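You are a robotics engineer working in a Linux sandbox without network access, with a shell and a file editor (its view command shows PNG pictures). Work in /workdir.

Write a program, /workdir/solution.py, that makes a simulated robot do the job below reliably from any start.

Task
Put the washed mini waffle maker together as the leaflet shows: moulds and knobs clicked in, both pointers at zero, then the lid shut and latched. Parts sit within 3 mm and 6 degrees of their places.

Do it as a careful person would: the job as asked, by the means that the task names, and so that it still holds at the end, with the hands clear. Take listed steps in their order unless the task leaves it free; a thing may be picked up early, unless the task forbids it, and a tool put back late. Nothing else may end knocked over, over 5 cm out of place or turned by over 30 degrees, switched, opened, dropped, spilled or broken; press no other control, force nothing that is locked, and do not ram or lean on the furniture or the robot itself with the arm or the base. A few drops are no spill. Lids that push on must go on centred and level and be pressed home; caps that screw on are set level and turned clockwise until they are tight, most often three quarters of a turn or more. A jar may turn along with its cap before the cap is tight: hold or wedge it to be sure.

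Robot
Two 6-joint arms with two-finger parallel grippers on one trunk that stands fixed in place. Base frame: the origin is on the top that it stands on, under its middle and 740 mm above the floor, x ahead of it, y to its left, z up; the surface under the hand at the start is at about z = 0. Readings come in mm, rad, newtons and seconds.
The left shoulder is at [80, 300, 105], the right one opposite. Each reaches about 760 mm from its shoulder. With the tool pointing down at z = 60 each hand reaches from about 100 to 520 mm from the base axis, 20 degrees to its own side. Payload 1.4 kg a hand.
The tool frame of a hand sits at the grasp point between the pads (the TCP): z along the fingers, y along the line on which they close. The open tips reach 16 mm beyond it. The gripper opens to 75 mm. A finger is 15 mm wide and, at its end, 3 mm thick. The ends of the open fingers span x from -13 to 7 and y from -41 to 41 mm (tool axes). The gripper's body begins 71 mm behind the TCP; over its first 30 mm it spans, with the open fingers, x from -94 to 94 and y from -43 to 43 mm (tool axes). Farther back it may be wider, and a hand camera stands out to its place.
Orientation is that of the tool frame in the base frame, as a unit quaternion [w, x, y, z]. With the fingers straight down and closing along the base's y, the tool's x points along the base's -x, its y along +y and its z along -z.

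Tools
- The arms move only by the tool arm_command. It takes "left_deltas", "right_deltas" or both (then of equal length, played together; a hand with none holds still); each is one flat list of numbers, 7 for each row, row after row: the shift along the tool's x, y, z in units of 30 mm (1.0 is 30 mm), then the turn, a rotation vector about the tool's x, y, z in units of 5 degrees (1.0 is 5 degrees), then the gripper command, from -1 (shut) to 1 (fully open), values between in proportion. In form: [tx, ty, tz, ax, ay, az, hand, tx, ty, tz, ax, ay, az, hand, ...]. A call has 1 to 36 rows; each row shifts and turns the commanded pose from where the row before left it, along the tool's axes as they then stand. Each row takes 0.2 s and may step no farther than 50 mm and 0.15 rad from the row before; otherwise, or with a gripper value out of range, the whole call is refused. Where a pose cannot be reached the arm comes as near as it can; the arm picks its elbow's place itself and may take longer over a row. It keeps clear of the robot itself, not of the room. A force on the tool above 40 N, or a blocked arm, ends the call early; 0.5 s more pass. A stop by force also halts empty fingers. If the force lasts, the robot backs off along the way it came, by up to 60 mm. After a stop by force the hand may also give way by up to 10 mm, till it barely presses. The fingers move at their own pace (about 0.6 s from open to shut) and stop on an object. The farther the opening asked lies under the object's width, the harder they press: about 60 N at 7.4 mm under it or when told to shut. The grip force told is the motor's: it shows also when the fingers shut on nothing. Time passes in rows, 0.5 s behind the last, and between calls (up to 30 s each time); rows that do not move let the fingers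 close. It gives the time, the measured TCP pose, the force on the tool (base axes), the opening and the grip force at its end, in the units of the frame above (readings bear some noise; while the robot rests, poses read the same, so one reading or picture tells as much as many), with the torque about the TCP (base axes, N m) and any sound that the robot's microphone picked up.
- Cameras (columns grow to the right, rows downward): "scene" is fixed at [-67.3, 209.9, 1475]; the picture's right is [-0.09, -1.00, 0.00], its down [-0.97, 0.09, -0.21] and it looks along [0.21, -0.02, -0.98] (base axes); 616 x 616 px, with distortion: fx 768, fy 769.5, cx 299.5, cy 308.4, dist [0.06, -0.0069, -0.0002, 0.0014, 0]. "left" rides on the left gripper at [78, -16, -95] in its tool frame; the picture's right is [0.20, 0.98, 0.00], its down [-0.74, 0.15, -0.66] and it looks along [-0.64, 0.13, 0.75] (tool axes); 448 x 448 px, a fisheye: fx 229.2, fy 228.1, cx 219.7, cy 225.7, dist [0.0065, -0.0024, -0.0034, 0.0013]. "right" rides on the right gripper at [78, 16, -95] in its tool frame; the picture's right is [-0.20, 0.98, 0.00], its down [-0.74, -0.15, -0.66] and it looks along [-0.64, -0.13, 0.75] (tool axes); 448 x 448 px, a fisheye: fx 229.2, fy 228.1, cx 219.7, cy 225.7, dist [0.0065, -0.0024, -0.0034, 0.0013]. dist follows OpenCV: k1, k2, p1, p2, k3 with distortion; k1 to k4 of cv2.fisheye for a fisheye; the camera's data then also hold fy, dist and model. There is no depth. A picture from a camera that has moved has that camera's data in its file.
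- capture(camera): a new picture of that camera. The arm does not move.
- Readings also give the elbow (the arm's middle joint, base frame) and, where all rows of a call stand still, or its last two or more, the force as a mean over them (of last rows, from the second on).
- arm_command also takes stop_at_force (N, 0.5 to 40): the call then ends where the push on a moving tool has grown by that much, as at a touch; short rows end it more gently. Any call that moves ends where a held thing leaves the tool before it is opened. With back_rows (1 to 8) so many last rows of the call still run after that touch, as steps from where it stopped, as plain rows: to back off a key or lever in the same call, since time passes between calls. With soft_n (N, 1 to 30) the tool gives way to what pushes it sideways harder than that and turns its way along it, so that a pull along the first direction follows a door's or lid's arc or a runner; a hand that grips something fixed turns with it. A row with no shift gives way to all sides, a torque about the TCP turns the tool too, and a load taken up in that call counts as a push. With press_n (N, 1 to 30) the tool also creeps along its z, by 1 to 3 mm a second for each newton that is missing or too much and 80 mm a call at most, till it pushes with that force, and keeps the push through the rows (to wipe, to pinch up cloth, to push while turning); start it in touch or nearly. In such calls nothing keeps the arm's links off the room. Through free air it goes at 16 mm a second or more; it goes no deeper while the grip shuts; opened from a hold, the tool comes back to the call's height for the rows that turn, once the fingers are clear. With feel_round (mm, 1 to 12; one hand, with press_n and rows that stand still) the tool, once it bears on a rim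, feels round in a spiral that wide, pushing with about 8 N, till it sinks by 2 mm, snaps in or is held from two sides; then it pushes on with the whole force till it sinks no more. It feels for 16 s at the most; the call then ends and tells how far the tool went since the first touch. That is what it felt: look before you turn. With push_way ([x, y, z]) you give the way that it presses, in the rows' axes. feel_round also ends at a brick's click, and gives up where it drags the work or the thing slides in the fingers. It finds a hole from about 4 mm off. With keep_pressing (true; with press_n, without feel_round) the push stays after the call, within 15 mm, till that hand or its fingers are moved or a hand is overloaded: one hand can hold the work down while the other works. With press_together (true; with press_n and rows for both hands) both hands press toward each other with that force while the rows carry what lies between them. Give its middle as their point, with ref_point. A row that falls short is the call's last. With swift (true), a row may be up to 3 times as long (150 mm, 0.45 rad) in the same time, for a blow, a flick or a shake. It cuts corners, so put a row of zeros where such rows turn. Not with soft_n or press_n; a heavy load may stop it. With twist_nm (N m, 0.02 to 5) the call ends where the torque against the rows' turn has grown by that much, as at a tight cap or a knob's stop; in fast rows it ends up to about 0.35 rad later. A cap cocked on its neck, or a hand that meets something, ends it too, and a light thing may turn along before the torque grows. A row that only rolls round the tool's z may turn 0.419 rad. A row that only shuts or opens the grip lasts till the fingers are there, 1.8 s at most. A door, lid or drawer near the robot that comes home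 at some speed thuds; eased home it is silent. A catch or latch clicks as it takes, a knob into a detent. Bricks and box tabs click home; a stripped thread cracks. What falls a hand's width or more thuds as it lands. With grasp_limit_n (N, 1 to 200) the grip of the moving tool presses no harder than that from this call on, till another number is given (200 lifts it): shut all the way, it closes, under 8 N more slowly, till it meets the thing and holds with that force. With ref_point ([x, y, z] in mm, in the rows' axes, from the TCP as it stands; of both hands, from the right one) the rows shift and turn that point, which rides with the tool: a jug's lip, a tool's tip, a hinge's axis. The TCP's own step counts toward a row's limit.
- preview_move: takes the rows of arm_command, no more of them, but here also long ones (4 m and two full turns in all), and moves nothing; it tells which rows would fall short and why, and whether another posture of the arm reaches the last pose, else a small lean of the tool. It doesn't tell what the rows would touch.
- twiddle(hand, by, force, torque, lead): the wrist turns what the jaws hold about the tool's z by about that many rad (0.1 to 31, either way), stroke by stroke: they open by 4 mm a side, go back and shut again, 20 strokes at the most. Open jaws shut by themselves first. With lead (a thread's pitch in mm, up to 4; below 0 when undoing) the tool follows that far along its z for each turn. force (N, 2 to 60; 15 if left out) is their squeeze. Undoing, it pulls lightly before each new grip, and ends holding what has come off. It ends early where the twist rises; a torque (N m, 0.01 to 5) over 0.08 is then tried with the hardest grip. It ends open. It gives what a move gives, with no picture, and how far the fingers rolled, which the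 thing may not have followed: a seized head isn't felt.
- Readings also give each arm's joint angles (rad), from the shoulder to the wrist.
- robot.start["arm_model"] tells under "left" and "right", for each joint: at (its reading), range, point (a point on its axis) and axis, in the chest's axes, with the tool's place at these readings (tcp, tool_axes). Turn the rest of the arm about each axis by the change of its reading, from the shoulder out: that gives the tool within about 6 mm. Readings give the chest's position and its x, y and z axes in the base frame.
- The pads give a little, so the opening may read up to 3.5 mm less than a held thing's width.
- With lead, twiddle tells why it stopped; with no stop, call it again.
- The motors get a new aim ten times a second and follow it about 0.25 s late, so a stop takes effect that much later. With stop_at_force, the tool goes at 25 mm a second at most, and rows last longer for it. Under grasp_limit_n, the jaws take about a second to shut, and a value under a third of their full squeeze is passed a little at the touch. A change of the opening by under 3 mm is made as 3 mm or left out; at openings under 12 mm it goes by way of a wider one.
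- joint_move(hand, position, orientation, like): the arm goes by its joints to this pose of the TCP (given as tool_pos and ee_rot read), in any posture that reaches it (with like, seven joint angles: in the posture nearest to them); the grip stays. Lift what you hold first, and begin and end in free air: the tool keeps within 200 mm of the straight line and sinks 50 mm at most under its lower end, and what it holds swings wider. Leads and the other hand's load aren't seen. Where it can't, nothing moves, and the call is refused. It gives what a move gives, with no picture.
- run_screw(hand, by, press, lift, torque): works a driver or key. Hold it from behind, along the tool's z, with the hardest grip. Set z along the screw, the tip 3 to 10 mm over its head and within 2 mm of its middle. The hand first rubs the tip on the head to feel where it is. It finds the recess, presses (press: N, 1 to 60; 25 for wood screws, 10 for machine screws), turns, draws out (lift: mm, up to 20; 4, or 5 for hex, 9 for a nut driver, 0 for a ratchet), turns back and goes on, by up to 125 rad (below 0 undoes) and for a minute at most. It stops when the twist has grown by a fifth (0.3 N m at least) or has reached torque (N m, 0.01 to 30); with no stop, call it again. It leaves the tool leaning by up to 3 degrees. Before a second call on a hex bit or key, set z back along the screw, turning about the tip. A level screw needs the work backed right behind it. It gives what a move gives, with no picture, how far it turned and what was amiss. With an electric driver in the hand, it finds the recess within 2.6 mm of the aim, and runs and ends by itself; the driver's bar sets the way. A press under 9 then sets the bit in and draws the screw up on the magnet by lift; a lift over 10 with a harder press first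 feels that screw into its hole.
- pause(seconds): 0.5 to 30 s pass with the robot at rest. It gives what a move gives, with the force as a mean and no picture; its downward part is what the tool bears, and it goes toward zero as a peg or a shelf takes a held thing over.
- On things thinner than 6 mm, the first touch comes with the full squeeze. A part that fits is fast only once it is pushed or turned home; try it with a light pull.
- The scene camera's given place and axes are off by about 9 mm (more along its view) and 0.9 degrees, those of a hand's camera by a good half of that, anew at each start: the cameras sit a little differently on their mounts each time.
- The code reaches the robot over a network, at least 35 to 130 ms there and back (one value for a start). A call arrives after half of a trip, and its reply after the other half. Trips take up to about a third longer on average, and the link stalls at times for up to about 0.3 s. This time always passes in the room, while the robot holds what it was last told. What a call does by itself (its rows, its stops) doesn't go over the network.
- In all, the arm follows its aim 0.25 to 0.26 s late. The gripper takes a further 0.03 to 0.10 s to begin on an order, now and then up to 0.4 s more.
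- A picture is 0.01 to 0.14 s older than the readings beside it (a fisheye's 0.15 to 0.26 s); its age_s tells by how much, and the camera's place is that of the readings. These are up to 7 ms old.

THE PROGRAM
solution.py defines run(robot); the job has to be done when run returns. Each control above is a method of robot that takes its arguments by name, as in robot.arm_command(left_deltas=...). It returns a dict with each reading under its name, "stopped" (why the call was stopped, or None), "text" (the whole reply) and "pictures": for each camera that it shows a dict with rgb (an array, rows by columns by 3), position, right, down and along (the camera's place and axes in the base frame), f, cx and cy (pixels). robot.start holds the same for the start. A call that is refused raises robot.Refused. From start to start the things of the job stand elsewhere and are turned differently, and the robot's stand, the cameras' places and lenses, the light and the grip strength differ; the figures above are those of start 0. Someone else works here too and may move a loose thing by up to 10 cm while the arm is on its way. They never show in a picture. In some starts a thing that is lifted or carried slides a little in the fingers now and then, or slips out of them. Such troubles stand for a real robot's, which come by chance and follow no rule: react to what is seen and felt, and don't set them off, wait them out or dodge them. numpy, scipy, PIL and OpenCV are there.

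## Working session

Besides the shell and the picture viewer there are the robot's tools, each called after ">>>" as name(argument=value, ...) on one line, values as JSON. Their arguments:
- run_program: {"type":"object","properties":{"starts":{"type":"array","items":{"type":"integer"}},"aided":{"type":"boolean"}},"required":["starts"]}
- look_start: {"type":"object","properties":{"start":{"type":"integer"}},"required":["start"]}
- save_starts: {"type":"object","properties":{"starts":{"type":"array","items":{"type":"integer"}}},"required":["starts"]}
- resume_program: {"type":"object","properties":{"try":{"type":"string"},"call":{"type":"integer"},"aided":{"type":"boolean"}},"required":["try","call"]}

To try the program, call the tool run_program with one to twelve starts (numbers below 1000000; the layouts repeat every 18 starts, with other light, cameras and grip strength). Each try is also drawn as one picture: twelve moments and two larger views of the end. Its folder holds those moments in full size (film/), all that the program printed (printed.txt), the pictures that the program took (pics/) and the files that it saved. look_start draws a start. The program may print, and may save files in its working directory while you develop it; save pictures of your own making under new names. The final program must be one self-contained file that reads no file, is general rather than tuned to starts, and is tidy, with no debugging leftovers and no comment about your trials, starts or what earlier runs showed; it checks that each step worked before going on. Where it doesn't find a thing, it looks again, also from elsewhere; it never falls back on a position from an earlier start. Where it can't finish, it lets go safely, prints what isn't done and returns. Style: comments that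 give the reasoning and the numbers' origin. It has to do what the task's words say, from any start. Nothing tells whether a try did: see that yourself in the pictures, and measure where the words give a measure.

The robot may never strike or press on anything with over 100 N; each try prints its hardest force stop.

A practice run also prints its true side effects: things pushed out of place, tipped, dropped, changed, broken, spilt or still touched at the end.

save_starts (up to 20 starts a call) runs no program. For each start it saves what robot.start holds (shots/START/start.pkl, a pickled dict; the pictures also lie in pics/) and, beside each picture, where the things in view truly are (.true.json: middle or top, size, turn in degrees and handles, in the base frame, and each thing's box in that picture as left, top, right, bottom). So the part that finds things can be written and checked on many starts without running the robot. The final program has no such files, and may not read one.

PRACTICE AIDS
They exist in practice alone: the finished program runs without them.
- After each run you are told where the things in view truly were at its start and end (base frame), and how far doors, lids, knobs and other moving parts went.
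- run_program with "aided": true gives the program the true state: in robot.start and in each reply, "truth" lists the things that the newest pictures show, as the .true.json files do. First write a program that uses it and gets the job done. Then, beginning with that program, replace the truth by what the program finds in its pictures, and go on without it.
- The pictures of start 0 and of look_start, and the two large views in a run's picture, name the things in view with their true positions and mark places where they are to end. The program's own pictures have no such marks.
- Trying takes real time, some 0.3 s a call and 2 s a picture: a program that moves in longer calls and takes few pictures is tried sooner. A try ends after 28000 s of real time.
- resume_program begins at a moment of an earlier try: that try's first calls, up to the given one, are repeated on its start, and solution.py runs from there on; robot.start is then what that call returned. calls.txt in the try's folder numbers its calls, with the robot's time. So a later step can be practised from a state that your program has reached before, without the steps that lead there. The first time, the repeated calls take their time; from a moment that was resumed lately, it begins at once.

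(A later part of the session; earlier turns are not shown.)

```bash
cd /workdir && cat src/70_plan.py src/85_lid.py
```

```text
# --------------------------------------------------------------------------- planning

SEAT_Z = 37.0               # a seated part's underside
TIP = shift(2, 0, 16)       # the middle of the fingertips' ends, in the tool's axes
# The leaflet's steps 2 to 6. Far seats come first, so that parts don't hide them from the camera.
SEATS = ([(MOULD, shift(35 * x, 35 * y, SEAT_Z)) for x, y in CORNERS] +
         [(MOULD, LID_SEATS @ shift(35 * x, 35 * y, SEAT_Z)) for x, y in CORNERS] +
         [(TROUGH, shift(84 * x, 0, SEAT_Z)) for x in (1, -1)] +
         [(CUP, shift(84 * x, 57.8 * y, SEAT_Z)) for y in (-1, 1) for x in (-y, y)] +
         [(HEAT, shift(-130, 46.6, SEAT_Z + 1)), (TIMER, shift(-130, -46.6, SEAT_Z + 1))])
PITCHES = (5, 10, 0, 15, -5, 20, -10, 24, -15, 28, -20)
HOVER = 15.0                # height of the last look before a descent
ROOMY = 5.0                 # more clearance than this is worth nothing


def grasp(heading, pitch):
    """The tool's pose in a part's frame. The fingertips stay 6 mm over the underside, since
    the seats' rims come up to 4."""
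    tips = 6 + 5 * abs(np.sin(np.radians(pitch)))
    return tool_down((0, 0, tips), heading, pitch) @ inv(TIP)


def posture_cost(arm, pose, opening, solids):
    """How cramped it is to settle over a pose and go down to it; inf if that can't be done."""
    q = arm.joints(pose, 0.1)
    if q is None:
        return np.inf
    least = clearance(arm, q, opening, solids)
    if least > 0:
        back = arm.above(q, HOVER) + BACK_OFF + APPROACH * DEAD_BAND
        least = min(least, clearance(arm, back, opening, solids) + 3)
    if least <= 0:
        return np.inf
    return 4 * max(ROOMY - least, 0) + 3 * abs(q[5]) + 40 * max(0.2 - arm.kin.room(q), 0)


class Plan:
    """A way to take a part to its seat: the grasp, and the part's poses at both ends. A part that
    looks the same after a turn may be turned so at either end."""

    def __init__(self, cost=np.inf, grip=None, width=0.0, turn=0.0, goal=None):
        self.cost, self.grip, self.width, self.turn, self.goal = cost, grip, width, turn, goal


def grasps(kind):
    """The ways to hold a part: cost, grasp, and the part's width between the pads."""
    for pitch in PITCHES:
        for heading in {180: (0, 90), 360: range(0, 360, 10)}.get(kind.period, (0,)):
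            # The camera looks down by 49 degrees less the pitch; a flat view measures badly.
            yield abs(pitch - 5) * 0.4 + max(pitch - 20, 0), grasp(heading, pitch), 2 * kind.half[int(heading != 90)]


def best_turn(arm, kind, pose, grip, opening, solids):
    """The least posture cost among the turns that leave a part looking the same, and that turn."""
    return min((posture_cost(arm, pose @ spin(z=turn) @ grip, opening, solids), turn)
               for turn in range(0, 360, kind.period or 15))


def plan_move(arm, room, part, seat, instead_of=None):
    kind, solids, best = part.kind, room.solids(without=instead_of), Plan()
    for cost, grip, width in grasps(kind):
        if cost < best.cost:
            take, turn = best_turn(arm, kind, part.pose, grip, min(width + 12, 75), solids)
            if cost + take < best.cost:
                put, goal = best_turn(arm, kind, room.maker @ seat, grip, width + 8, solids)
                if cost + take + put < best.cost:
                    best = Plan(cost + take + put, grip, width, turn, seat @ spin(z=goal))
    return best


def cramped(arm, room, kind, seat):
    """Whether the wall leaves no grasp that sets a part into this seat with a good view of it."""
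    solids = np.vstack([room.barred, room.standing()])
    return not any(best_turn(arm, kind, room.maker @ seat, grip, width + 8, solids)[0] < np.inf
                   for cost, grip, width in grasps(kind) if cost < 7)


def polar(arm, place):
    """Distance and direction of a place from the arm's foot."""
    x, y = place[:2] - arm.foot
    return np.hypot(x, y), np.degrees(np.arctan2(y, x))


def viewpoints(arm, room, place, count):
    """Up to so many joint angles from which the camera sees a place well, past the open fingers,
    each from another side; best first."""
    solids, (radius, azimuth) = room.solids(), polar(arm, place)
    aim = carry(flat(*arm.foot, azimuth), (max(radius, 165), 0, 0))     # the hand can't come nearer to its foot
    blockers, rolls = room.standing(), []
    for short, swing, pitch in itertools.product((0, 50, 100, 160), (0, -35, 35, -70, 70, -100, 100), (5, 20, -15)):
        pose = flat(*aim[:2], azimuth + swing, place[2]) @ tool_down((-short - 10, 0, 70 + short / 3), 0, pitch)
        q = arm.joints(pose)
        if (q is not None and all(abs(q[5] - roll) > 0.8 for roll in rolls) and
                min(clearance(arm, at, 75, solids) for at in (q, q + BACK_OFF)) > 8 and
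                not hidden(blockers, carry(pose, arm.mount[:3, 3]), place[None] + [0, 0, 20])[0]):
            yield q
            rolls.append(q[5])
            if len(rolls) == count:
                return


def drag_holds(part, azimuth):
    """Tool poses that can slide a part, with their costs. The shut fingertips go into a hollow and
    may lean any way; a round part is pinched, at a wider range of pitches than a seat allows."""
    if part.kind.round:
        return [(abs(pitch), part.pose @ grasp(heading, pitch))
                for heading in range(0, 360, 15) for pitch in range(-42, 49, 6)]
    spots, depth = ([0], 10) if part.kind is MOULD else ([0, 22, -22], 6)
    return [(abs(lean) + abs(y) / 4, tool_down(carry(part.pose, (0, y, depth)), azimuth, lean) @ spin(z=roll) @ inv(TIP))
            for y in spots for lean in range(-36, 55, 6) for roll in (0, 45, -45, 75, -75, 105, -105)]


def plan_drag(arm, room, part, good):
    """The shortest way to slide a part to where good(part) holds: the tool's pose at the start and
    the shift, or None."""
    others, things = room.solids(without=part), room.things(without=part)
    radius, azimuth = polar(arm, part.pose[:3, 3])
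    opening = 2 * part.kind.half[0] + 12 if part.kind.round else 0
    rim = part.outline() + [0, 0, part.kind.height / 2]
    now = min(distances(things, rim).min(), 4) - 0.5
    holds = [(cost + posture_cost(arm, pose, opening, others), pose) for cost, pose in drag_holds(part, azimuth)]
    holds = [pose for cost, pose in sorted(holds, key=lambda hold: hold[0]) if cost < np.inf][:20]
    for length, swing in itertools.product(range(40, 241, 25), sorted(range(-105, 106, 15), key=abs)):
        heading = np.radians(azimuth + swing + 180 * (radius > 300))
        way = length * np.array([np.cos(heading), np.sin(heading), 0])
        shares = np.linspace(0, 1, length // 15 + 1)[1:]
        there = Part(part.kind, shift(*way) @ part.pose)
        if (not 160 < polar(arm, there.pose[:3, 3])[0] < 500 or there.pose[1, 3] < room.rightmost - 10 or
                distances(things, rim + way).min() < 12 or
                min(distances(things, rim + way * share).min() for share in shares) < now):
            continue
        for pose in holds:
            if all(posture_cost(arm, shift(*way * share) @ pose, opening, others) < np.inf for share in shares):
                if good(there):
                    return pose, way
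                break
    return None


def handle_grasp(angle, pitch, skew=0.0):
    """The tool's pose in the maker's frame when it pinches the sides of the lid's handle, which
    swivels between the pads as the lid rises by angle."""
    return hinged(angle) @ shift(0, -285, 26) @ spin(z=-skew) @ tool_down((0, 0, 0), 90, pitch + angle) @ shift(1, 0, -6)


def plan_lid(arm, room):
    """Angle, pitch and skew of handle_grasp along the lid's way, as far as the hand has room.
    High up the wrist can't point straight down, so the pads have to stand askew on the handle;
    the pitches are chosen, by dynamic programming, to keep that skew small."""
    ways = {4: (0.0, [])}
    for angle in np.r_[0:169:6, 172, 175, 177, 179, 180]:
        solids, longer = np.array(room.fixed + room.maker_solids(angle)[:-2]), {}
        for pitch in range(-28, 45, 2 if angle > 160 else 4):
            options = [(cost + (pitch - before) ** 2, way) for before, (cost, way) in ways.items() if abs(pitch - before) <= 8]
            for skew in range(0, 27, 2) if options else ():
                q = arm.joints(room.maker @ handle_grasp(angle, pitch, skew), 0.04)
                if q is not None:
                    if clearance(arm, q, 42, solids) > (-5 if angle > 160 else 2):
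                        longer[pitch] = (min(options)[0] + skew ** 2, min(options)[1] + [(angle, pitch, skew)])
                    break
        if not longer:
            break
        ways = longer
    way = np.array(min(ways.values())[1], float).reshape(-1, 3)
    if not len(way):
        raise Trouble("the fingers have no room at the lid's handle")
    way[1:, 2] = gaussian_filter1d(maximum_filter1d(way[:, 2], 3), 1.0)[1:]
    return way


def flap_grasp(angle, heading, pitch):
    """The tool's pose in the maker's frame when its tips pinch the sides of the latch's flap."""
    return tool_down(carry(LATCH @ spin(y=angle), (-25, 0, 2)), heading, pitch) @ shift(-2, 0, -10)


def flap_push(angle, heading, tilt):
    """The tool's pose when the side of the shut fingers, 10 mm above their ends, lies against the
    flap's outer corner."""
    turn = spin(y=-tilt) @ tool_down((0, 0, 0), heading) @ shift(-2, 0, -6)
    section = carry(turn, [(x, y, 6) for x in (-13, 7) for y in (-4.5, 4.5)])
    return shift(*carry(LATCH @ spin(y=angle), (-30.5, 0, -1.5)) - [section[:, 0].max(), 0, 0]) @ turn


def first_clear(arm, room, pose_of, angles, choices, opening):
    """The first of the choices with which the arm has room at all these angles of the flap."""
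    solids = np.array(room.barred + room.fixed + room.maker_solids()[:-1] +
                      [part.solid(room.maker) for part in room.seated[-2:]])
    for choice in choices:
        path = [arm.joints(room.maker @ pose_of(angle, *choice)) for angle in angles]
        if all(q is not None and clearance(arm, q, opening, solids) > -1.5 for q in path):
            return choice
    raise Trouble("the hand has no room at the latch")

    # ---- the lid and the latch

    def pinch(self, grip, width, play, force):
        """Take hold of the maker with the tool at this pose in its frame."""
        arm, room = self.arm, self.room
        arm.opening = width + play
        self.go(arm.above(self.reach(room.maker @ grip), 35), 3)
        for _ in range(3):
            before = room.maker
            q = self.reach(self.locate(arm.look()) @ grip)
            if gap(before @ grip, room.maker @ grip) < 10:
                break
            self.go(arm.above(q, 35), 3)
        arm.settle(arm.above(q, 25), 1)
        if arm.descend(q)["stopped"]:
            raise Trouble("the fingers met something at the maker")
        arm.grip(0, 6, grasp_limit_n=force)
        note("pinch", arm.width, to_six(inv(room.maker @ grip) @ arm.pose) * [1, 1, 1, 57, 57, 57])
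        if abs(arm.width - width) > 4:
            raise Trouble("the fingers closed to %.1f mm on the maker, not to %d" % (arm.width, width))

    def locate(self, view):
        """The maker's pose from a close view; if it isn't where it was, it is searched for."""
        room = self.room
        maker = self.sight_knobs(view) if room.lid else self.sight_maker(view)
        if maker is None and room.lid:
            raise Trouble("the knobs of the shut maker are not where they were")
        if maker is None:
            maker = room.maker = self.find_maker(view)
        return maker

    def sight_knobs(self, view):
        """The maker's pose from its two knobs, which the shut lid doesn't hide, or None."""
        room = self.room
        knobs = [part for part in room.seated if part.kind.period == 360]
        span = gap(knobs[0].pose, knobs[1].pose)

        def sights(pose):
            marks = np.vstack([moved(knob.pose, part_sight(view, view.camera, knob.kind, pose @ knob.pose)[2])
                               for knob in knobs])
            return [(view, view.camera, marks)]

        spots = [pose[:3, 3] for kind, pose, _ in candidates(view, knobs[0].pose[2, 3]) if kind is TIMER]
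        guesses = [flat(*(a + b)[:2] / 2, np.degrees(np.arctan2(b[0] - a[0], a[1] - b[1]))) @ shift(-knobs[0].pose[0, 3])
                   for a, b in itertools.permutations(spots, 2) if a[1] > b[1] and abs(np.linalg.norm(a - b) - span) < 6]
        fit = max((Fit(sights, guess, (6, 6, 1.5, 0.3, 0.3, 4), (6, 4, 3, 2, 2)) for guess in guesses + [room.maker]),
                  key=lambda fit: fit.count)
        note("  knobs", fit.share, fit.count, len(guesses), to_six(inv(room.maker) @ fit.pose) * [1, 1, 1, 57, 57, 57])
        if fit.share < 0.5 or fit.count < 35:
            return None
        room.maker = flat(*fit.pose[:2, 3], yaw_of(fit.pose))
        return fit.pose

    def make_room(self):
        """Draw the maker from the wall by its handle, and square it to the wall, till the hand has room."""
        arm, room = self.arm, self.room
        length = min(WALL_ROOM - (room.wall - room.maker[1, 3]), MOST_PULL - self.pulled)
        if length < 4:
            return
        self.pinch(handle_grasp(*plan_lid(arm, room)[0]), 42, 18, LID_GRIP)
        start, maker = arm.pose, shift(y=-length) @ room.maker @ spin(z=-max(yaw_of(room.maker), 0))
        goals = [maker @ handle_grasp(0, 4, skew) for skew in range(0, 27, 2)]
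        goal = next((goal for goal in goals if arm.joints(goal, 0.04) is not None), goals[-1])
        try:
            for trail in arm.follow(arm.line(start, goal, 6.0), 5, 45):
                note("  pull", trail, arm.pose[:3, 3] - start[:3, 3], arm.force)
        finally:
            # The maker trails its handle like a cart, so the way across turns it.
            x, y = carry(inv(room.maker), [start[:3, 3], arm.pose[:3, 3]]).T[:2]
            moved_by = flat(0, y[1] - y[0], np.degrees((x[0] - x[1]) / y[0]))
            self.pulled, room.maker = self.pulled - moved_by[1, 3], room.maker @ moved_by
        self.let_go(60)
        arm.rise(35)
        self.locate(arm.look())

    def swing_lid(self):
        arm, room = self.arm, self.room
        way = plan_lid(arm, room)
        if way[-1, 0] < 150:
            raise Trouble("the hand has no room to shut the lid")
        self.pinch(handle_grasp(*way[0]), 42, 18, LID_GRIP)
        note("lid to", way[-1], way[:, 1].min(), way[:, 1].max(), way[:, 2].max())
        # Pads that stand askew twist the handle, so they squeeze less there.
        for trail in arm.follow([self.reach(room.maker @ handle_grasp(*step), -0.03) for step in way[1:]], 10,
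                                force=np.interp(way[1:, 2], (0, 5), (LID_GRIP, 10))):
            x, y, z = carry(inv(room.maker @ HINGE) @ arm.pose, (-1, 0, 6))
            note("  lid", trail, "a", (np.degrees(np.arctan2(z, -y)) + 97.4) % 360 - 90, "r", np.hypot(y, z) - 194.9, "x", x, arm.force, arm.width)
            room.lid = 180.0 * (y > 0)      # where it falls if it gets away
            if arm.width < 30:
                raise Trouble("the handle slipped from the fingers")
        if way[-1, 0] > 174:
            arm.press(3)
        self.let_go(60)
        arm.rise(35)

    def look_at_front(self):
        """Find the maker by its knobs, and see whether the lid hides the base's seats."""
        arm, room = self.arm, self.room
        arm.opening = 75
        for place, heading in (((-140, 10, 130), 80), ((-150, -20, 150), 45), ((-180, -30, 170), 20)):
            view = self.look_from(carry(room.maker, place), yaw_of(room.maker) + heading, 10)
            if view and self.sight_knobs(view) is not None:
                room.lid = 180.0 if self.sight_maker(view) is None else 0.0
                return
        raise Trouble("the maker's knobs are not to be seen")

    def lift_flap(self):
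        """Raise the latch's flap by its sides, till the fingers would meet the lid."""
        arm, room = self.arm, self.room
        # Near its own foot the arm has no room for the camera behind the fingers, unless it turns aside.
        choice = first_clear(arm, room, flap_grasp, (0, 55), itertools.product((0, -8, -16, -24, -30), (25, 32, 18)), 42)
        note("flap", choice)
        self.pinch(flap_grasp(self.flap, *choice), 30, 12, 30)
        angles = np.arange(56, self.flap, -8)[::-1]
        for trail in arm.follow([self.reach(room.maker @ flap_grasp(angle, *choice)) for angle in angles], 4, 55):
            x, y, z = carry(inv(room.maker @ LATCH) @ arm.pose, (2, 0, 10))
            note("  flap", trail, "a", np.degrees(np.arctan2(z, -x)) - 4.6, "r", np.hypot(x, z) - 25.1, "y", y, arm.force, arm.width)
            if arm.width < 24:
                raise Trouble("the latch's flap slipped from the fingers")
            self.flap = max(np.degrees(np.arctan2(z, -x)) - 5, 0)
        self.let_go(44)
        arm.rise(30)

    def push_flap(self):
        """Push the flap upright with the side of the shut fingers. Its catch resists over the last
        8 degrees, so the fingers aim beyond upright and the push grows till it clicks."""
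        arm, room = self.arm, self.room
        choice = first_clear(arm, room, flap_push, (40, 90), itertools.product((90, -90, -70, 70, -50, 50), (14, 22)), 0)
        first = shift(-7) @ flap_push(40, *choice)
        arm.opening = 0
        self.go(arm.above(self.reach(room.maker @ first), 35), 3)
        q = self.reach(self.locate(arm.look()) @ first)
        arm.settle(arm.above(q, 25), 1.5)
        arm.descend(q)
        poses = [flap_push(angle, *choice) for angle in range(40, 90, 8)] + [shift(8) @ flap_push(90, *choice)] * 9
        clicks = arm.clicks
        for trail in arm.follow([self.reach(room.maker @ pose) for pose in poses], 3, 95):
            note("  push", trail, carry(inv(room.maker) @ arm.pose @ inv(flap_push(90, *choice)), (-118, 0, 77)), np.degrees(np.arcsin((inv(room.maker) @ arm.pose)[0, 2])), arm.force)
            if self.latched or np.linalg.norm(arm.force) > 33:      # the robot stops at 40 N
                break
            self.latched = arm.clicks > clicks                      # one more push takes it right home
        self.latched = arm.clicks > clicks
        self.flap = 80.0 if self.latched or np.linalg.norm(arm.force) > 10 else 0.0     # else it wasn't in the way
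        self.let_go(0)
        arm.slide(room.maker[:3, 0] * -20, 3)
        arm.rise(30)
        if not self.latched:
            raise Trouble("the latch did not click")

    def close(self):
        """Shut the lid and latch it; each round begins with what the last look has shown."""
        room, troubled = self.room, False
        for _ in range(7):
            try:
                if troubled:
                    self.recover()
                    self.look_at_front()
                troubled = False
                if not room.lid:
                    self.make_room()
                    self.swing_lid()
                    self.look_at_front()
                elif self.flap < 35:
                    self.lift_flap()
                else:
                    self.push_flap()
                    return
            except Trouble as trouble:
                print("Trying again:", trouble)
                note("TROUBLE", trouble)
                troubled = True
        raise Trouble("the lid could not be shut and latched")

    # ---- the end

    def withdraw(self):
        """Let go of anything held, and take the hand away from the maker."""
        self.recover()
        self.arm.opening = 75
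        self.go(self.reach(tool_down((*(self.arm.foot + [250, -130]), 150), -25, 0)))

    def undone(self):
        missing = [kind.name for kind, _ in self.empty_seats()]
        return (["%s (%d) not seated" % (name, missing.count(name)) for name in dict.fromkeys(missing)] +
                ["lid not shut"] * (not self.room.lid) + ["lid not latched"] * (not self.latched))


def run(robot):
    job = Job(robot)
    for steps in ((job.explore, job.assemble, job.close), (job.withdraw,)):
        try:
            for step in steps:
                step()
        except Trouble as trouble:
            print("Stopped:", trouble)
    print("Not done: " + ", ".join(job.undone()) if job.undone() else "Done: all parts seated, lid shut and latched.")
```

```bash
cd /workdir && cat src/80_job.py
```

```text
# --------------------------------------------------------------------------- the job

CRUISE = 105.0              # the tool's height on the way: a held part clears the maker by 25 mm
FIRM = 200                  # the pads hold by friction of 0.4, so a push of 25 N needs the full grip
GENTLE = 20
LID_GRIP = 25
WALL_ROOM = 158.0           # from the maker's middle: what the hand needs to ease the lid home
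MOST_PULL = 38.0            # the maker may not end 50 mm from where it stood
# Places to look from, high over whatever lies on the table: distance and direction from the arm's
# foot, swing of the heading, pitch, height, opening. The openings differ for calibrate_mount.
SURVEY = [(210, 20, 0, -15, 135, 50), (175, -10, 80, 0, 125, 75), (210, -35, 0, -15, 135, 75), (230, -60, 0, 0, 135, 25),
          (250, -78, 0, 0, 135, 75), (410, -68, 0, 0, 135, 50), (470, -45, 45, 0, 150, 0),
          (490, -32, -20, 0, 160, 0), (380, -42, 0, 0, 135, 75), (260, 4, -4, 3, 130, 75)]
# Places to look at the maker from, in its frame: place, heading, pitch.
MAKER_VIEWS = [((0, -40, 130), 0, 12), ((-170, -50, 120), 15, 0), ((-60, -75, 120), -65, 0),
               ((-30, -190, 110), 55, 0), ((10, -130, 170), 10, 25)]


def note(*words):
    pass


class Job:
    def __init__(self, robot):
        self.arm = Arm(robot, "left")
        self.room = Room(self.arm.foot)
        self.held = None            # the part in the fingers, in the tool's frame
        self.source = None          # where it was taken from
        self.flap, self.latched = 0.0, False
        self.pulled = 0.0           # how far the maker has been drawn from the wall

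    # ---- getting about

    def go(self, q, tolerance=np.inf):
        """Travel to q at a safe height. Where the direct way is tight, the wrist does its turning
        at a hub in front of the foot."""
        arm, solids = self.arm, self.room.solids()
        height = CRUISE + 35 * bool(self.room.lid)      # the shut lid stands 101 mm high
        up, down = arm.column(arm.q, height), arm.column(q + BACK_OFF, height)
        hub = arm.joints(tool_down((*(arm.foot + [280, -60]), CRUISE + 20), -12, 10))
        hubs = [np.r_[hub[:4], end[4:]] for end in (up[-1], down[-1])]
        best = (-np.inf, None)
        for stations in ([], hubs[:1], hubs[1:], hubs, [hub]):
            path = arm.across([up[-1], *stations, down[-1]], height)
            free = [clearance(arm, at, max(arm.opening, arm.width), solids, self.held) for at in [up[-1]] + path]
            best = max(best, (min(free), path), key=lambda option: option[0])
            if min(free) >= min(10, free[0] - 0.5, free[-1] - 0.5):
                best = (min(free), path)
                break
        arm.settle(q, tolerance, up[1:] + best[1] + down[-2::-1])

    def reach(self, pose, margin=0.03):
        q = self.arm.joints(pose, margin)
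        if q is None:
            raise Trouble("the arm does not reach (%.0f, %.0f, %.0f)" % tuple(pose[:3, 3]))
        return q

    def let_go(self, opening):
        """Take the load off the fingers, so that they don't jump, then open them."""
        self.arm.move([(self.arm.q_aim + self.arm.q) / 2, self.arm.q])
        self.arm.grip(opening)

    def look_from(self, place, heading, pitch):
        """A view from a pose, with more pitch if it takes that to reach; None if there's no room."""
        for extra in range(0, 30, 3):
            q = self.arm.joints(tool_down(place, heading, pitch + extra))
            if q is not None and clearance(self.arm, q, 75, self.room.solids(), self.held) > 8:
                self.go(q)
                return self.arm.look()
        return None

    def survey(self):
        views = []
        for radius, azimuth, swing, pitch, z, opening in SURVEY:
            self.arm.opening = opening if self.held is None else self.arm.opening
            place = carry(flat(*self.arm.foot, azimuth), (radius, 0, z))
            views.append(self.look_from(place, azimuth + swing, pitch))
        return [view for view in views + [self.look_into_gap()] if view]

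    def maker_views(self):
        """Views of the maker from several sides."""
        for place, heading, pitch in MAKER_VIEWS:
            view = self.look_from(carry(self.room.maker, place), yaw_of(self.room.maker) + heading, pitch)
            if view:
                yield view

    def look_into_gap(self):
        if self.room.gap is not None:
            self.arm.opening = 75
            return self.look_from((*(self.room.gap - [15, 0]), 125), -15, 12)

    # ---- getting to know the place

    def explore(self):
        arm, room = self.arm, self.room
        arm.sync()
        views = self.survey()
        calibrate_mount(arm, views)
        room.maker = self.find_maker(views[-1])
        for _ in range(3):      # a maker that is moved meanwhile spoils the round
            near, sightings = [], []
            for view in self.maker_views():
                fit = Fit(lambda pose: [maker_sight(view, pose)], room.maker, (20, 20, 20, 5, 5, 5), (10, 6, 4, 3, 2, 2))
                if fit.share < 0.7:
                    fit = search_maker(view)
                if fit.share > 0.6:
                    near.append(view)
                    sightings.append((view.q, inv(fit.pose) @ view.camera))
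                    room.maker, error = calibrate_arm(arm, sightings)
            note("calibrated", len(sightings), error)
            if len(sightings) > 2 and error < 2:
                break
        else:
            raise Trouble("the views of the maker do not agree")
        room.add_wall(*find_wall(views + near, room.maker)[1:])
        room.add_leaflets(*find_leaflets(views + near, room.maker, room.wall))
        note("maker", room.maker[:2, 3], yaw_of(room.maker), "wall", room.wall)
        for view in filter(None, views + near + [self.look_into_gap()]):
            self.take_stock(view)
        note(*[(part.kind.name[:4], *part.pose[:2, 3].round(), round(part.weight, 1)) for part in room.loose])

    def find_maker(self, view):
        """Search for the maker in this view, and else from other places over the bench."""
        for x, y in ((330, 340), (380, 250), (280, 380), (300, 200)):
            fit = view and search_maker(view, self.room.seated, self.held)
            if fit and fit.share > 0.55 and fit.count > 60:
                return flat(*fit.pose[:2, 3], yaw_of(fit.pose))
            view = self.look_from((x, y, 130), 0, 3)
        raise Trouble("the waffle maker is not to be seen")

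    def sight_maker(self, view):
        """The maker's pose as this view has it, or None if it isn't where it was. What is left of
        the arm's errors is the same for the maker and the fingers, so it drops out."""
        room = self.room
        fit = Fit(lambda pose: [maker_sight(view, pose, room.seated, self.held)], room.maker, (6, 6, 3, 1, 1, 1.5),
                  (10, 6, 4, 3, 2, 2))
        note("  maker", fit.share, fit.count, to_six(inv(room.maker) @ fit.pose) * [1, 1, 1, 57, 57, 57], fit.error[:3])
        if fit.share < 0.5 or fit.count < 30:
            return None
        room.maker = flat(*fit.pose[:2, 3], yaw_of(fit.pose))
        return fit.pose

    def strays(self, view):
        """Parts that lie on the maker but are not known to be seated: on the rims, or on other parts."""
        room, found = self.room, []
        for z in (FLOOR + 2, FLOOR + 14):
            for part in find_parts(view, room.standing(), z):
                x, y, _ = carry(inv(room.maker), part.pose[:3, 3])
                known = [room.maker @ other.pose for other in room.seated if other.kind is part.kind]
                if (-160 < x < 110 and -270 < y < 85 and
                        all(gap(part.pose, pose) > 12 for pose in known + [other.pose for other in found])):
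                    found.append(part)
        return found

    def take_stock(self, view, fresh=False, on_maker=False):
        """Add what a view shows to the list of loose parts. A fresh view outweighs older ones."""
        room = self.room
        blockers = room.standing()
        found = find_parts(view, blockers) + (self.strays(view) if on_maker else [])
        for part in room.loose if fresh else ():     # what should show and doesn't, has gone
            rim = part.outline() + [0, 0, part.kind.height]
            if (part.pose[2, 3] < 20 and all(gap(part.pose, other.pose) > 25 for other in found) and view.shows(view.camera, rim).all() and
                    gap(part.pose, view.camera) < 170 and not hidden(blockers, view.camera[:3, 3], rim).any()):
                part.weight = min(part.weight / 3, 1.0)
        for part in found:
            if part.weight > SURE:
                room.rightmost = min(room.rightmost, part.pose[1, 3])
            rivals = [other for other in room.loose if distances(other.solid()[None], part.pose[None, :3, 3])[0] < 10
                      or distances(part.solid()[None], other.pose[None, :3, 3])[0] < 10]
            for other in rivals:
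                if other.kind is part.kind:
                    if other.weight > 2 * part.weight and not (fresh and part.weight > 0.8):
                        part.pose = other.pose
                    part.weight += other.weight
            if all(other.kind is part.kind or other.weight < part.weight or fresh and part.weight > 0.8
                   for other in rivals):
                room.loose = [other for other in room.loose if other not in rivals] + [part]
        return [part for part in found if part in room.loose]

    def inspect(self, part):
        """Look at a part from close by, from up to two sides. If it isn't there, it is struck off."""
        self.arm.opening = 75
        for q in viewpoints(self.arm, self.room, part.pose[:3, 3], 2):
            self.go(q)
            for seen in self.take_stock(self.arm.look(), fresh=True, on_maker=part.pose[2, 3] > 20):
                if seen.kind is part.kind and gap(seen.pose, part.pose) < 30:
                    return seen
        self.room.loose = [other for other in self.room.loose if other is not part]
        return None

    # ---- one part

    def choose(self, kind, seat):
        """A loose part of this kind that has just been seen, and a plan for it."""
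        arm, room = self.arm, self.room
        searches, tried = 0, []
        for _ in range(12):
            # Those on the maker or by its handle come first, then those that lie handy; faint finds are last.
            handle = room.maker @ shift(y=-295)
            parts = sorted((part for part in room.loose if part.kind is kind and
                            all(gap(part.pose, pose) > 20 for pose in tried)),
                           key=lambda part: (part.weight < SURE, part.pose[2, 3] < 20, gap(part.pose, handle) > 70,
                                             abs(polar(arm, part.pose[:3, 3])[0] - 330)))
            if not parts:
                if searches == 1:
                    break
                searches += 1
                for view in self.survey():
                    self.take_stock(view, fresh=True)
                for view in self.maker_views():
                    self.take_stock(view, fresh=True, on_maker=True)
                continue
            part = next((part for part in parts if part.weight > SURE and plan_move(arm, room, part, seat).grip is not None),
                        parts[0])
            part = self.inspect(part)
            if part is None:
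                continue
            plan = plan_move(arm, room, part, seat)
            if plan.grip is not None:
                return part, plan
            drag = plan_drag(arm, room, part, lambda there: plan_move(arm, room, there, seat, part).grip is not None)
            if drag:
                self.drag(part, *drag)
            else:
                tried.append(part.pose)
        return None, None

    def refit(self, part):
        """Measure a part again from where the hand hovers; returns how far it was off."""
        room, view = self.room, self.arm.look()
        fit = fit_part(view, part.kind, part.pose, np.array(room.maker_solids()), (12, 8, 5, 3, 2, 2))
        note("  refit", fit.share, fit.count, to_six(inv(part.pose) @ fit.pose) * [1, 1, 1, 57, 57, 57])
        if fit.share < 0.5 or fit.count < 7:
            raise Trouble("the %s is not seen under the hand" % part.kind.name)
        off, part.pose = gap(part.pose, fit.pose), flat(*fit.pose[:2, 3], yaw_of(fit.pose), fit.pose[2, 3])
        return off

    def drag(self, part, pose, way):
        arm = self.arm
        note("drag", part.kind.name, part.pose[:2, 3], way)
        offset = inv(part.pose) @ pose
        opening = arm.opening = 2 * part.kind.half[0] + 12 if part.kind.round else 0
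        self.go(arm.above(self.reach(pose), 35), 2)
        self.refit(part)
        q = self.reach(part.pose @ offset)
        arm.settle(arm.above(q, 25), 1)
        arm.descend(q)
        if opening:
            arm.grip(0, 6, grasp_limit_n=GENTLE)
        start, length = carry(arm.pose, TIP[:3, 3]), np.linalg.norm(way)
        for _ in range(8):
            left = length - (carry(arm.pose, TIP[:3, 3]) - start) @ way / length
            note("  left", left, carry(arm.pose, TIP[:3, 3])[2] - part.pose[2, 3], arm.force)
            if left < 5 or arm.press(3, way * min(left, 60) / length, int(min(left, 60) / 6) + 2)["stopped"]:
                break
        part.pose = shift(*(carry(arm.pose, TIP[:3, 3]) - start)[:2]) @ part.pose
        if opening:
            self.let_go(opening)
        arm.rise(25)

    def pick(self, part, plan):
        arm, kind = self.arm, part.kind
        offset = spin(z=plan.turn) @ plan.grip
        arm.opening = min(plan.width + 12, 75)
        self.go(arm.above(self.reach(part.pose @ offset), 25), 2)
        for _ in range(3):
            off = self.refit(part)
            q = self.reach(part.pose @ offset)
            arm.settle(arm.above(q, 25), 1)
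            if off < 5:
                break
        if arm.descend(q)["stopped"]:
            raise Trouble("the fingers met something over the %s" % kind.name)
        held = Part(kind, inv(arm.pose) @ part.pose @ spin(z=plan.turn))
        arm.grip(0, 6, grasp_limit_n=FIRM if kind.clicks else GENTLE)
        note("  gripped", arm.width, to_six(inv(plan.grip @ held.pose)) * [1, 1, 1, 57, 57, 57])
        if abs(arm.width + 1 - plan.width) > 3.5:
            raise Trouble("the fingers closed to %.1f mm on the %s" % (arm.width, kind.name))
        self.held, self.source = held, part.pose @ spin(z=plan.turn)
        self.room.loose.remove(part)

    def sight_held(self, view):
        """Measure how the part sits in the fingers: it may slide and tip between the pads."""
        arm, held = self.arm, self.held

        def fit_from(guess, spread):
            return Fit(lambda pose: [part_sight(view, arm.mount, held.kind, pose)], guess, spread, (8, 5, 3, 2, 2))

        fit = fit_from(held.pose, (3, 3, 1.5, 1.5, 1.5, 2))
        if fit.share < 0.6:
            fit = max([fit] + [fit_from(shift(x, 0, z) @ held.pose, (4, 4, 3, 6, 6, 6))
                               for x in (-6, 0, 6) for z in (-3, 0, 4)], key=lambda fit: fit.count)
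        note("  held", fit.share, fit.count, to_six(inv(held.pose) @ fit.pose) * [1, 1, 1, 57, 57, 57])
        if fit.share < 0.4:
            raise Trouble("the %s is not seen in the fingers" % held.kind.name)
        held.pose = fit.pose

    def line_up(self, goal):
        """Bring the held part HOVER over its seat; returns the joint angles that seat it and the
        maker's pose."""
        arm, room = self.arm, self.room
        self.go(arm.above(self.reach(room.maker @ goal @ inv(self.held.pose)), 35), 3)
        for _ in range(6):
            view = arm.look()
            self.sight_held(view)
            maker = self.sight_maker(view)
            if maker is None:
                room.maker = self.find_maker(view)
                self.go(arm.above(self.reach(room.maker @ goal @ inv(self.held.pose)), 35), 3)
                continue
            q = self.reach(maker @ goal @ inv(self.held.pose))
            miss = to_six(inv(arm.model(arm.above(q, HOVER))) @ arm.pose)
            miss = max(np.linalg.norm(miss[:3]), 40 * np.linalg.norm(miss[3:]))     # 40 mm: a part's corner
            if miss > 0.7:
                arm.settle(arm.above(q, HOVER), 0.6 if miss < 10 else 1.5)
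            if miss < 4:
                return q, maker
        raise Trouble("the %s does not come to rest over its seat" % self.held.kind.name)

    def put(self, plan):
        arm, kind = self.arm, self.held.kind
        for attempt in range(4):
            q, maker = self.line_up(plan.goal)
            snaps = arm.snaps
            arm.descend(q)

            def offset():
                return to_six(inv(maker @ plan.goal) @ arm.pose @ self.held.pose) * [1, 1, 1, 57, 57, 57]
            note("  down", offset())
            for force in (12, 20, 25, 30) if kind.clicks else (6,):
                if arm.snaps == snaps:
                    arm.press(force)
                    note("  press", force, offset(), arm.snaps - snaps)
            if arm.snaps > snaps if kind.clicks else offset()[2] < 2:
                break
            arm.rise(HOVER)
        else:
            raise Trouble("the %s does not go into its seat" % kind.name)
        if kind.clicks:
            arm.press(3)        # or the fingers would shoot down as they open
        arm.grip(plan.width + 8)
        self.held = None
        arm.rise(25)

    def sits(self, view, parts):
        """Those of the parts that a view shows in their seats. The fit keeps the seat's height, so a part
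        that rides on the rim seems shifted; the limits are well inside the task's 3 mm and 6 degrees."""
        maker, good = self.locate(view), []
        for part in parts:
            others = [other.solid(maker) for other in self.room.seated if other is not part]
            fit = fit_part(view, part.kind, maker @ part.pose, np.reshape(others, (-1, 16)), sink=0.3)
            off = inv(maker @ part.pose) @ fit.pose
            note("  sits", part.kind.name, fit.share, fit.count, off[:2, 3], yaw_of(off))
            if fit.share > 0.5 and fit.count > 7 and gap(off, np.eye(4)) < 2 and abs(yaw_of(off)) < 4.5:
                good.append(part)
        return good

    def second_look(self, part):
        """Whether a part is seen in its seat from one of two other places."""
        self.arm.opening = 75
        for q in viewpoints(self.arm, self.room, (self.room.maker @ part.pose)[:3, 3], 2):
            self.go(q)
            if self.sits(self.arm.look(), [part]):
                return True
        return False

    def put_back(self):
        """Set the held part down where it was taken from."""
        arm, held = self.arm, self.held
        q = self.reach(self.source @ inv(held.pose), 0.0)
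        self.go(arm.above(q, 25), 2)
        arm.descend(arm.above(q, 4))
        arm.press(3)
        arm.grip(min(arm.width + 12, 75))
        self.held = None
        self.room.loose.append(Part(held.kind, self.source, 1.0))
        arm.rise(25)

    def recover(self):
        """After a trouble, get the hand free and empty. If a part has slipped out, look for it."""
        arm, lost = self.arm, None
        if self.held is not None:
            arm.grip(0)
            if arm.width < self.held.kind.half[0]:
                lost, self.held = carry(arm.pose, self.held.pose[:3, 3]), None
        if self.held is None:
            arm.grip(min(arm.width + 10, 75))
        if arm.pose[2, 3] < CRUISE - 15:
            arm.rise(25)
        else:
            arm.sync()
        if self.held is not None:
            self.put_back()
        if lost is not None:
            note("LOST at", lost, carry(inv(self.room.maker), lost))
            arm.opening = 75
            for q in viewpoints(arm, self.room, lost * [1, 1, 0] + [0, 0, 40], 2):
                self.go(q)
                self.take_stock(arm.look(), fresh=True, on_maker=True)

    def install(self, kind, seat):
        """Fill one seat, with further tries after a trouble."""
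        troubled = False
        for _ in range(6):
            try:
                if troubled:
                    self.recover()
                troubled = False
                if cramped(self.arm, self.room, kind, seat):
                    self.make_room()
                part, plan = self.choose(kind, seat)
                if part is None:
                    break
                note(kind.name, seat[:2, 3], "from", part.pose[:2, 3], "cost", plan.cost, "pitch", np.degrees(np.arccos(-plan.grip[2, 2])))
                self.pick(part, plan)
                self.put(plan)
                part = Part(kind, plan.goal)
                if self.sits(self.arm.look(), [part]) or self.second_look(part):
                    self.room.seated.append(part)
                    return
                self.take_stock(self.arm.look(), fresh=True, on_maker=True)
                raise Trouble("the %s is not seen in its seat" % kind.name)
            except Trouble as trouble:
                print("Trying again:", trouble)
                note("TROUBLE", trouble)
                troubled = True
        raise Trouble("a %s could not be put into its seat" % kind.name)

    def empty_seats(self):
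        return [(kind, seat) for kind, seat in SEATS if all(gap(seat, part.pose) > 5 for part in self.room.seated)]

    def review(self):
        """Look over all the seated parts once more, and strike off those that have left their seats."""
        self.arm.opening = 75
        doubtful = list(self.room.seated)
        for view in self.maker_views():
            good = self.sits(view, doubtful)
            doubtful = [part for part in doubtful if part not in good]
            if not doubtful:
                return
        for part in doubtful:
            if not self.second_look(part):
                self.room.seated.remove(part)

    def assemble(self):
        for _ in range(3):
            for kind, seat in self.empty_seats():
                self.install(kind, seat)
            self.review()
            if not self.empty_seats():
                return
        raise Trouble("not all parts stay in their seats")
```

```bash
cd /workdir && cat dev/w.py dev/t48.py dev/lay.py dev/t43.py dev/t31.py; ls runs; nproc; cat solution.py
```

```text
"""offline access to harness logs"""
import sys,os; sys.path.insert(0,'/workdir/dev'); os.environ.setdefault('OMP_NUM_THREADS','1')
_d=os.getcwd(); os.chdir('/tmp'); import h; os.chdir(_d)
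from u import *
import core
core.note=lambda *w: print(*map(h.fmt,w))
class Run:
    def __init__(s,name): s.L=pickle.load(open(f'/workdir/runs/{name}/log.pkl','rb')); s.name=name
    def __len__(s): return len(s.L)
    def __getitem__(s,i):
        tag,pic,st,tr=s.L[i]; j=pickle.loads(st); v=View(j.arm,pic); v.tag=tag; v.truth=tr; v.job=j; return v
def sheet(run,ix,cols=4,size=340,half=None):
    R=Run(run) if isinstance(run,str) else run; ims=[]
    for i in ix:
        v=R[i]; im=cv2.resize(draw(v,k=1),(size,size)) if half is None else crop(v,v.arm.mount,np.array([0,0,25.]),half,size)
        cv2.putText(im,'%d %s'%(i,v.tag),(3,14),0,.45,(0,255,255)); ims.append(im)
    save('/workdir/v/a.png',ims,cols)
if __name__=='__main__':
    sheet(sys.argv[1],[int(a) for a in sys.argv[5:]],int(sys.argv[2]),int(sys.argv[3]),int(sys.argv[4]) or None)
from w import *
core.note=lambda *w:None
def heldfit(v,kind,prior,spread,reaches=(8,5,3,2,2),start=None):
    y=prior[1,:3]; G=spin(z=np.degrees(np.arctan2(-y[0],y[1])))@shift(z=8); Gi=inv(G)
    def sights(pose):
        a,b,m=part_sight(v,v.arm.mount,kind,pose@Gi); return [(a,b,moved(Gi,m))]
    return Fit(sights,prior@G,spread,reaches,start=None if start is None else start@G),prior@G
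def centred(P):
    y=P[1,:3]; G=spin(z=np.degrees(np.arctan2(-y[0],y[1])))@shift(z=8); Q=P@G
    Q=Q.copy(); Q[1,3]=0; return Q@inv(G)
def square(P,kind):
    if not kind.round:
        a=np.degrees(np.arctan2(-P[1,0],P[1,1])); P=P@spin(z=wrap(a,90))
    n=np.cross(P[:3,2],[0,1,0]); R=frame(rot(-n/np.linalg.norm(n)*np.arcsin(P[1,2])))
    c=carry(P,(0,0,8)); P=shift(c[0],0,c[2])@R@shift(*-c)@P
    return P
if __name__=='__main__':
  for run in sys.argv[2:]:
    R=Run(run); prior=None
    for i in range(len(R)):
        if R.L[i][0].startswith('line_up'):
            v=R[i]; h=v.job.held
            if h.kind.name[0]!=sys.argv[1]: continue
            if prior is None: prior=square(h.pose,h.kind); print('--',run[-2:],i,'pitch %.0f'%np.degrees(np.arccos(-prior[2,2])))
            f,P=heldfit(v,h.kind,prior,(4,1,4,1,5,1))
            print('   %.2f %3d'%(f.share,f.count),(to_six(inv(P)@f.pose)*[1,1,1,57,57,57]).round(1),f.error[[0,2]].round(1),(f.error[4]*57).round(1))
        else: prior=None
from u import *
import json
NM={'mini mould':MOULD,'drip trough':TROUGH,'corner cup':CUP,'heat knob':HEAT,'timer knob':TIMER}
def layout(n):
    T=[]
    for f in sorted(glob.glob(f'/workdir/shots/{n}/**/*.true.json',recursive=True)):
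        d=json.load(open(f)); T+=d if isinstance(d,list) else d['things']
    P=[];M=None
    for t in T:
        if t['name'] in NM:
            p=flat(*t['centre'][:2],t['yaw']+90)
            if all(gap(p,o.pose)>15 for o in P): P.append(Part(NM[t['name']],p,3))
        if 'maker' in t['name']: M=flat(*t['centre'][:2],t['yaw']+90)@shift(23,11)
    return M,P
if __name__=='__main__':
  for n in range(18):
    M,P=layout(n); print(n,len(P),M[:2,3].round(),round(yaw_of(M)),[(p.kind.name[:4],*p.pose[:2,3].round().astype(int).tolist(),round(np.hypot(*(p.pose[:2,3]-[80,300])))) for p in P if np.hypot(*(p.pose[:2,3]-[80,300]))<170 or np.hypot(*p.pose[:2,3])<170])
from lay import *
import multiprocessing as mp
def setup(n):
    M,P=layout(n); st=pickle.load(open(f'/workdir/shots/{n}/start.pkl','rb')); arm=Arm(Fake(st),'left')
    room=Room(arm.foot); room.maker=M; room.add_wall(M[1,3]+115,0); room.add_leaflets(M[0,3]+150,100,-120); room.loose=P; room.rightmost=min(p.pose[1,3] for p in P)
    return arm,room
def work(n):
    arm,room=setup(n); out='%d: '%n; P=list(room.loose)
    for p in P:
        r=polar(arm,p.pose[:3,3])[0]
        if r>230: continue
        seat=[s for k,s in SEATS if k is p.kind][0]
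        order=[MOULD,TROUGH,CUP,HEAT,TIMER]
        room.loose=[o for o in P if order.index(o.kind)>=order.index(p.kind)]
        if plan_move(arm,room,p,seat).grip is not None: continue
        d=plan_drag(arm,room,p,lambda t: plan_move(arm,room,t,seat,p).grip is not None)
        nv=len(list(itertools.islice(viewpoints(arm,room,p.pose[:3,3]),3)))
        out+='%s r%.0f a%.0f y%.0f v%d %s; '%(p.kind.name[:4],r,polar(arm,p.pose[:3,3])[1],yaw_of(p.pose),nv,'NONE' if d is None else 'lean %.0f way %s'%(np.degrees(np.arccos(-d[0][2,2])),d[1][:2].round()))
    return out
if __name__=='__main__':
    a=setup(0)[0]; print(a.foot,a.kin.limits.round(2),a.kin.points.round())
    for o in mp.Pool(2).map(work,range(18)): print(o)
from u import *
import multiprocessing as mp
exec(open('dev/t28.py').read().split("sets=")[0].split("from u import *")[1])
NM={'mini mould':MOULD,'drip trough':TROUGH,'corner cup':CUP,'heat knob':HEAT,'timer knob':TIMER}
sets=[f'runs/009_start{s}' for s in (0,4,7,10)]+[f'runs/013_start{s}' for s in (18,19,20,21,23,24,27,29,30,34)]
def work(f):
    cv2.setNumThreads(1)
    L,arm,V=load(f+'/log.pkl'); W=L['W']; _,wy,_=find_wall(V,W); _,lx,y1,y2,_=find_leaflets(V,W,wy); t0=time.time(); R=[]
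    S=np.array([solid(W,(-153,106),(-79,79),(0,42)),solid(W,(-104,104),(-262,-79),(0,42)),solid(W,(-21,21),(-294,-260),(20,33)),solid(np.eye(4),(-50,50),(-50,50),(0,40),50),solid(np.eye(4),(-200,0),(-900,900),(0,1)),
        solid(shift(lx)@spin(y=28),(-3,3),(y1,wy),(0,300)),solid(shift(lx)@spin(y=28),(-3,3),(-700,y2),(0,300)),solid(np.eye(4),(-500,900),(wy,wy+50),(0,500)),solid(np.eye(4),(750,900),(-900,900),(0,500))])
    tr=[(t['name'],(L['G']@flat(*t['centre'][:2]))) for t in [t for w in V for t in w.truth]+list(L['start']['truth']) if t['name'] in NM]
    for i,v in enumerate(V):
        cam=v.camera
        for p in find_parts(v,S):
            Q=p.pose; ok=any(n==p.kind.name.replace('mould','mini mould') and gap(Q,T)<25 for n,T in tr)
            R.append((i,p.kind.name,Q,p.weight,ok,crop(v,cam,Q[:3,3]+[0,0,10],45*229/np.linalg.norm(Q[:3,3]-cam[:3,3]),64)))
    return f,R,time.time()-t0
if __name__=='__main__':
    ims=[]
    for f,R,t in mp.Pool(2).map(work,sets):
        C=[]
        for r in sorted(R,key=lambda r:-r[3]):
            for c in C:
                if c[0][1]==r[1] and gap(c[0][2],r[2])<22: c.append(r); break
            else: C.append([r])
        print(f[-7:],'%.0fs'%t,*['| %s '%k[:6]+' '.join('%s%.1f'%('' if c[0][4] else '!',sum(r[3] for r in c)) for c in C if c[0][1]==k) for k in ('mould','drip trough','corner cup','heat knob','timer knob')])
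        ims+=[c[0][5] for c in C if not c[0][4]]
    save('v/a.png',ims,20)
002_start1
003_start1
004_start1
005_start1
006_start0
006_start2
006_start3
006_start5
006_start6
006_start9
007_start0
007_start4
008_start0
009_start0
009_start10
009_start4
009_start7
010_start0
011_start0
012_start0
013_start18
013_start19
013_start20
013_start21
013_start23
013_start24
013_start27
013_start29
013_start30
013_start34
014_start0
015_start29
016_start29
017_start29
018_start29
019_start29
020_start29
021_start29
022_start29
023_start29
024_start29
025_start15
025_start17
026_start27
026_start35
027_start27
028_start27
029_start14
029_start16
029_start7
029_start8
030_start8
031_start8
032_start8
033_start36
033_start42
033_start43
033_start51
034_start42
2
import sys; sys.path.insert(0,'/workdir/dev')
from h import *
def body(j):
    arm,room=j.arm,j.room
    for n,off in ((3,(3,-2)),(1,(-3.5,1)),(9,(2.5,2)),(11,(-2,3)),(10,(3,0))):
        kind,seat=SEATS[n]
        try:
            part,plan=j.choose(kind,seat); j.pick(part,plan); goal=shift(*off)@plan.goal
            q,maker=j.line_up(goal); arm.descend(q)
            def offset(): return to_six(inv(maker@seat)@arm.pose@j.held.pose@inv(plan.goal)@seat)*[1,1,1,57,57,57]
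            note('EXP',kind.name,'pitch',np.degrees(np.arccos(-plan.grip[2,2])),off,offset())
            arm.press(3); note('EXP touch',offset(),arm.force); t=arm.reply['t']
            r=arm.press(10,rows=3,feel_round=5); note('EXP feel',offset(),arm.force,r['t']-t,arm.snaps,[l for l in r['text'].split('\n') if not l.startswith(('left','right','chest','t:'))])
            if kind.clicks:
                for f in (20,28): arm.press(f); note('EXP press',offset(),arm.snaps)
            arm.press(3); arm.grip(plan.width+8); j.held=None; arm.rise(25); arm.look(); room.seated.append(Part(kind,plan.goal))
        except Trouble as t:
            note('EXP trouble',t); j.recover()
def run(robot): session(robot,body,('033_start42',31))
```

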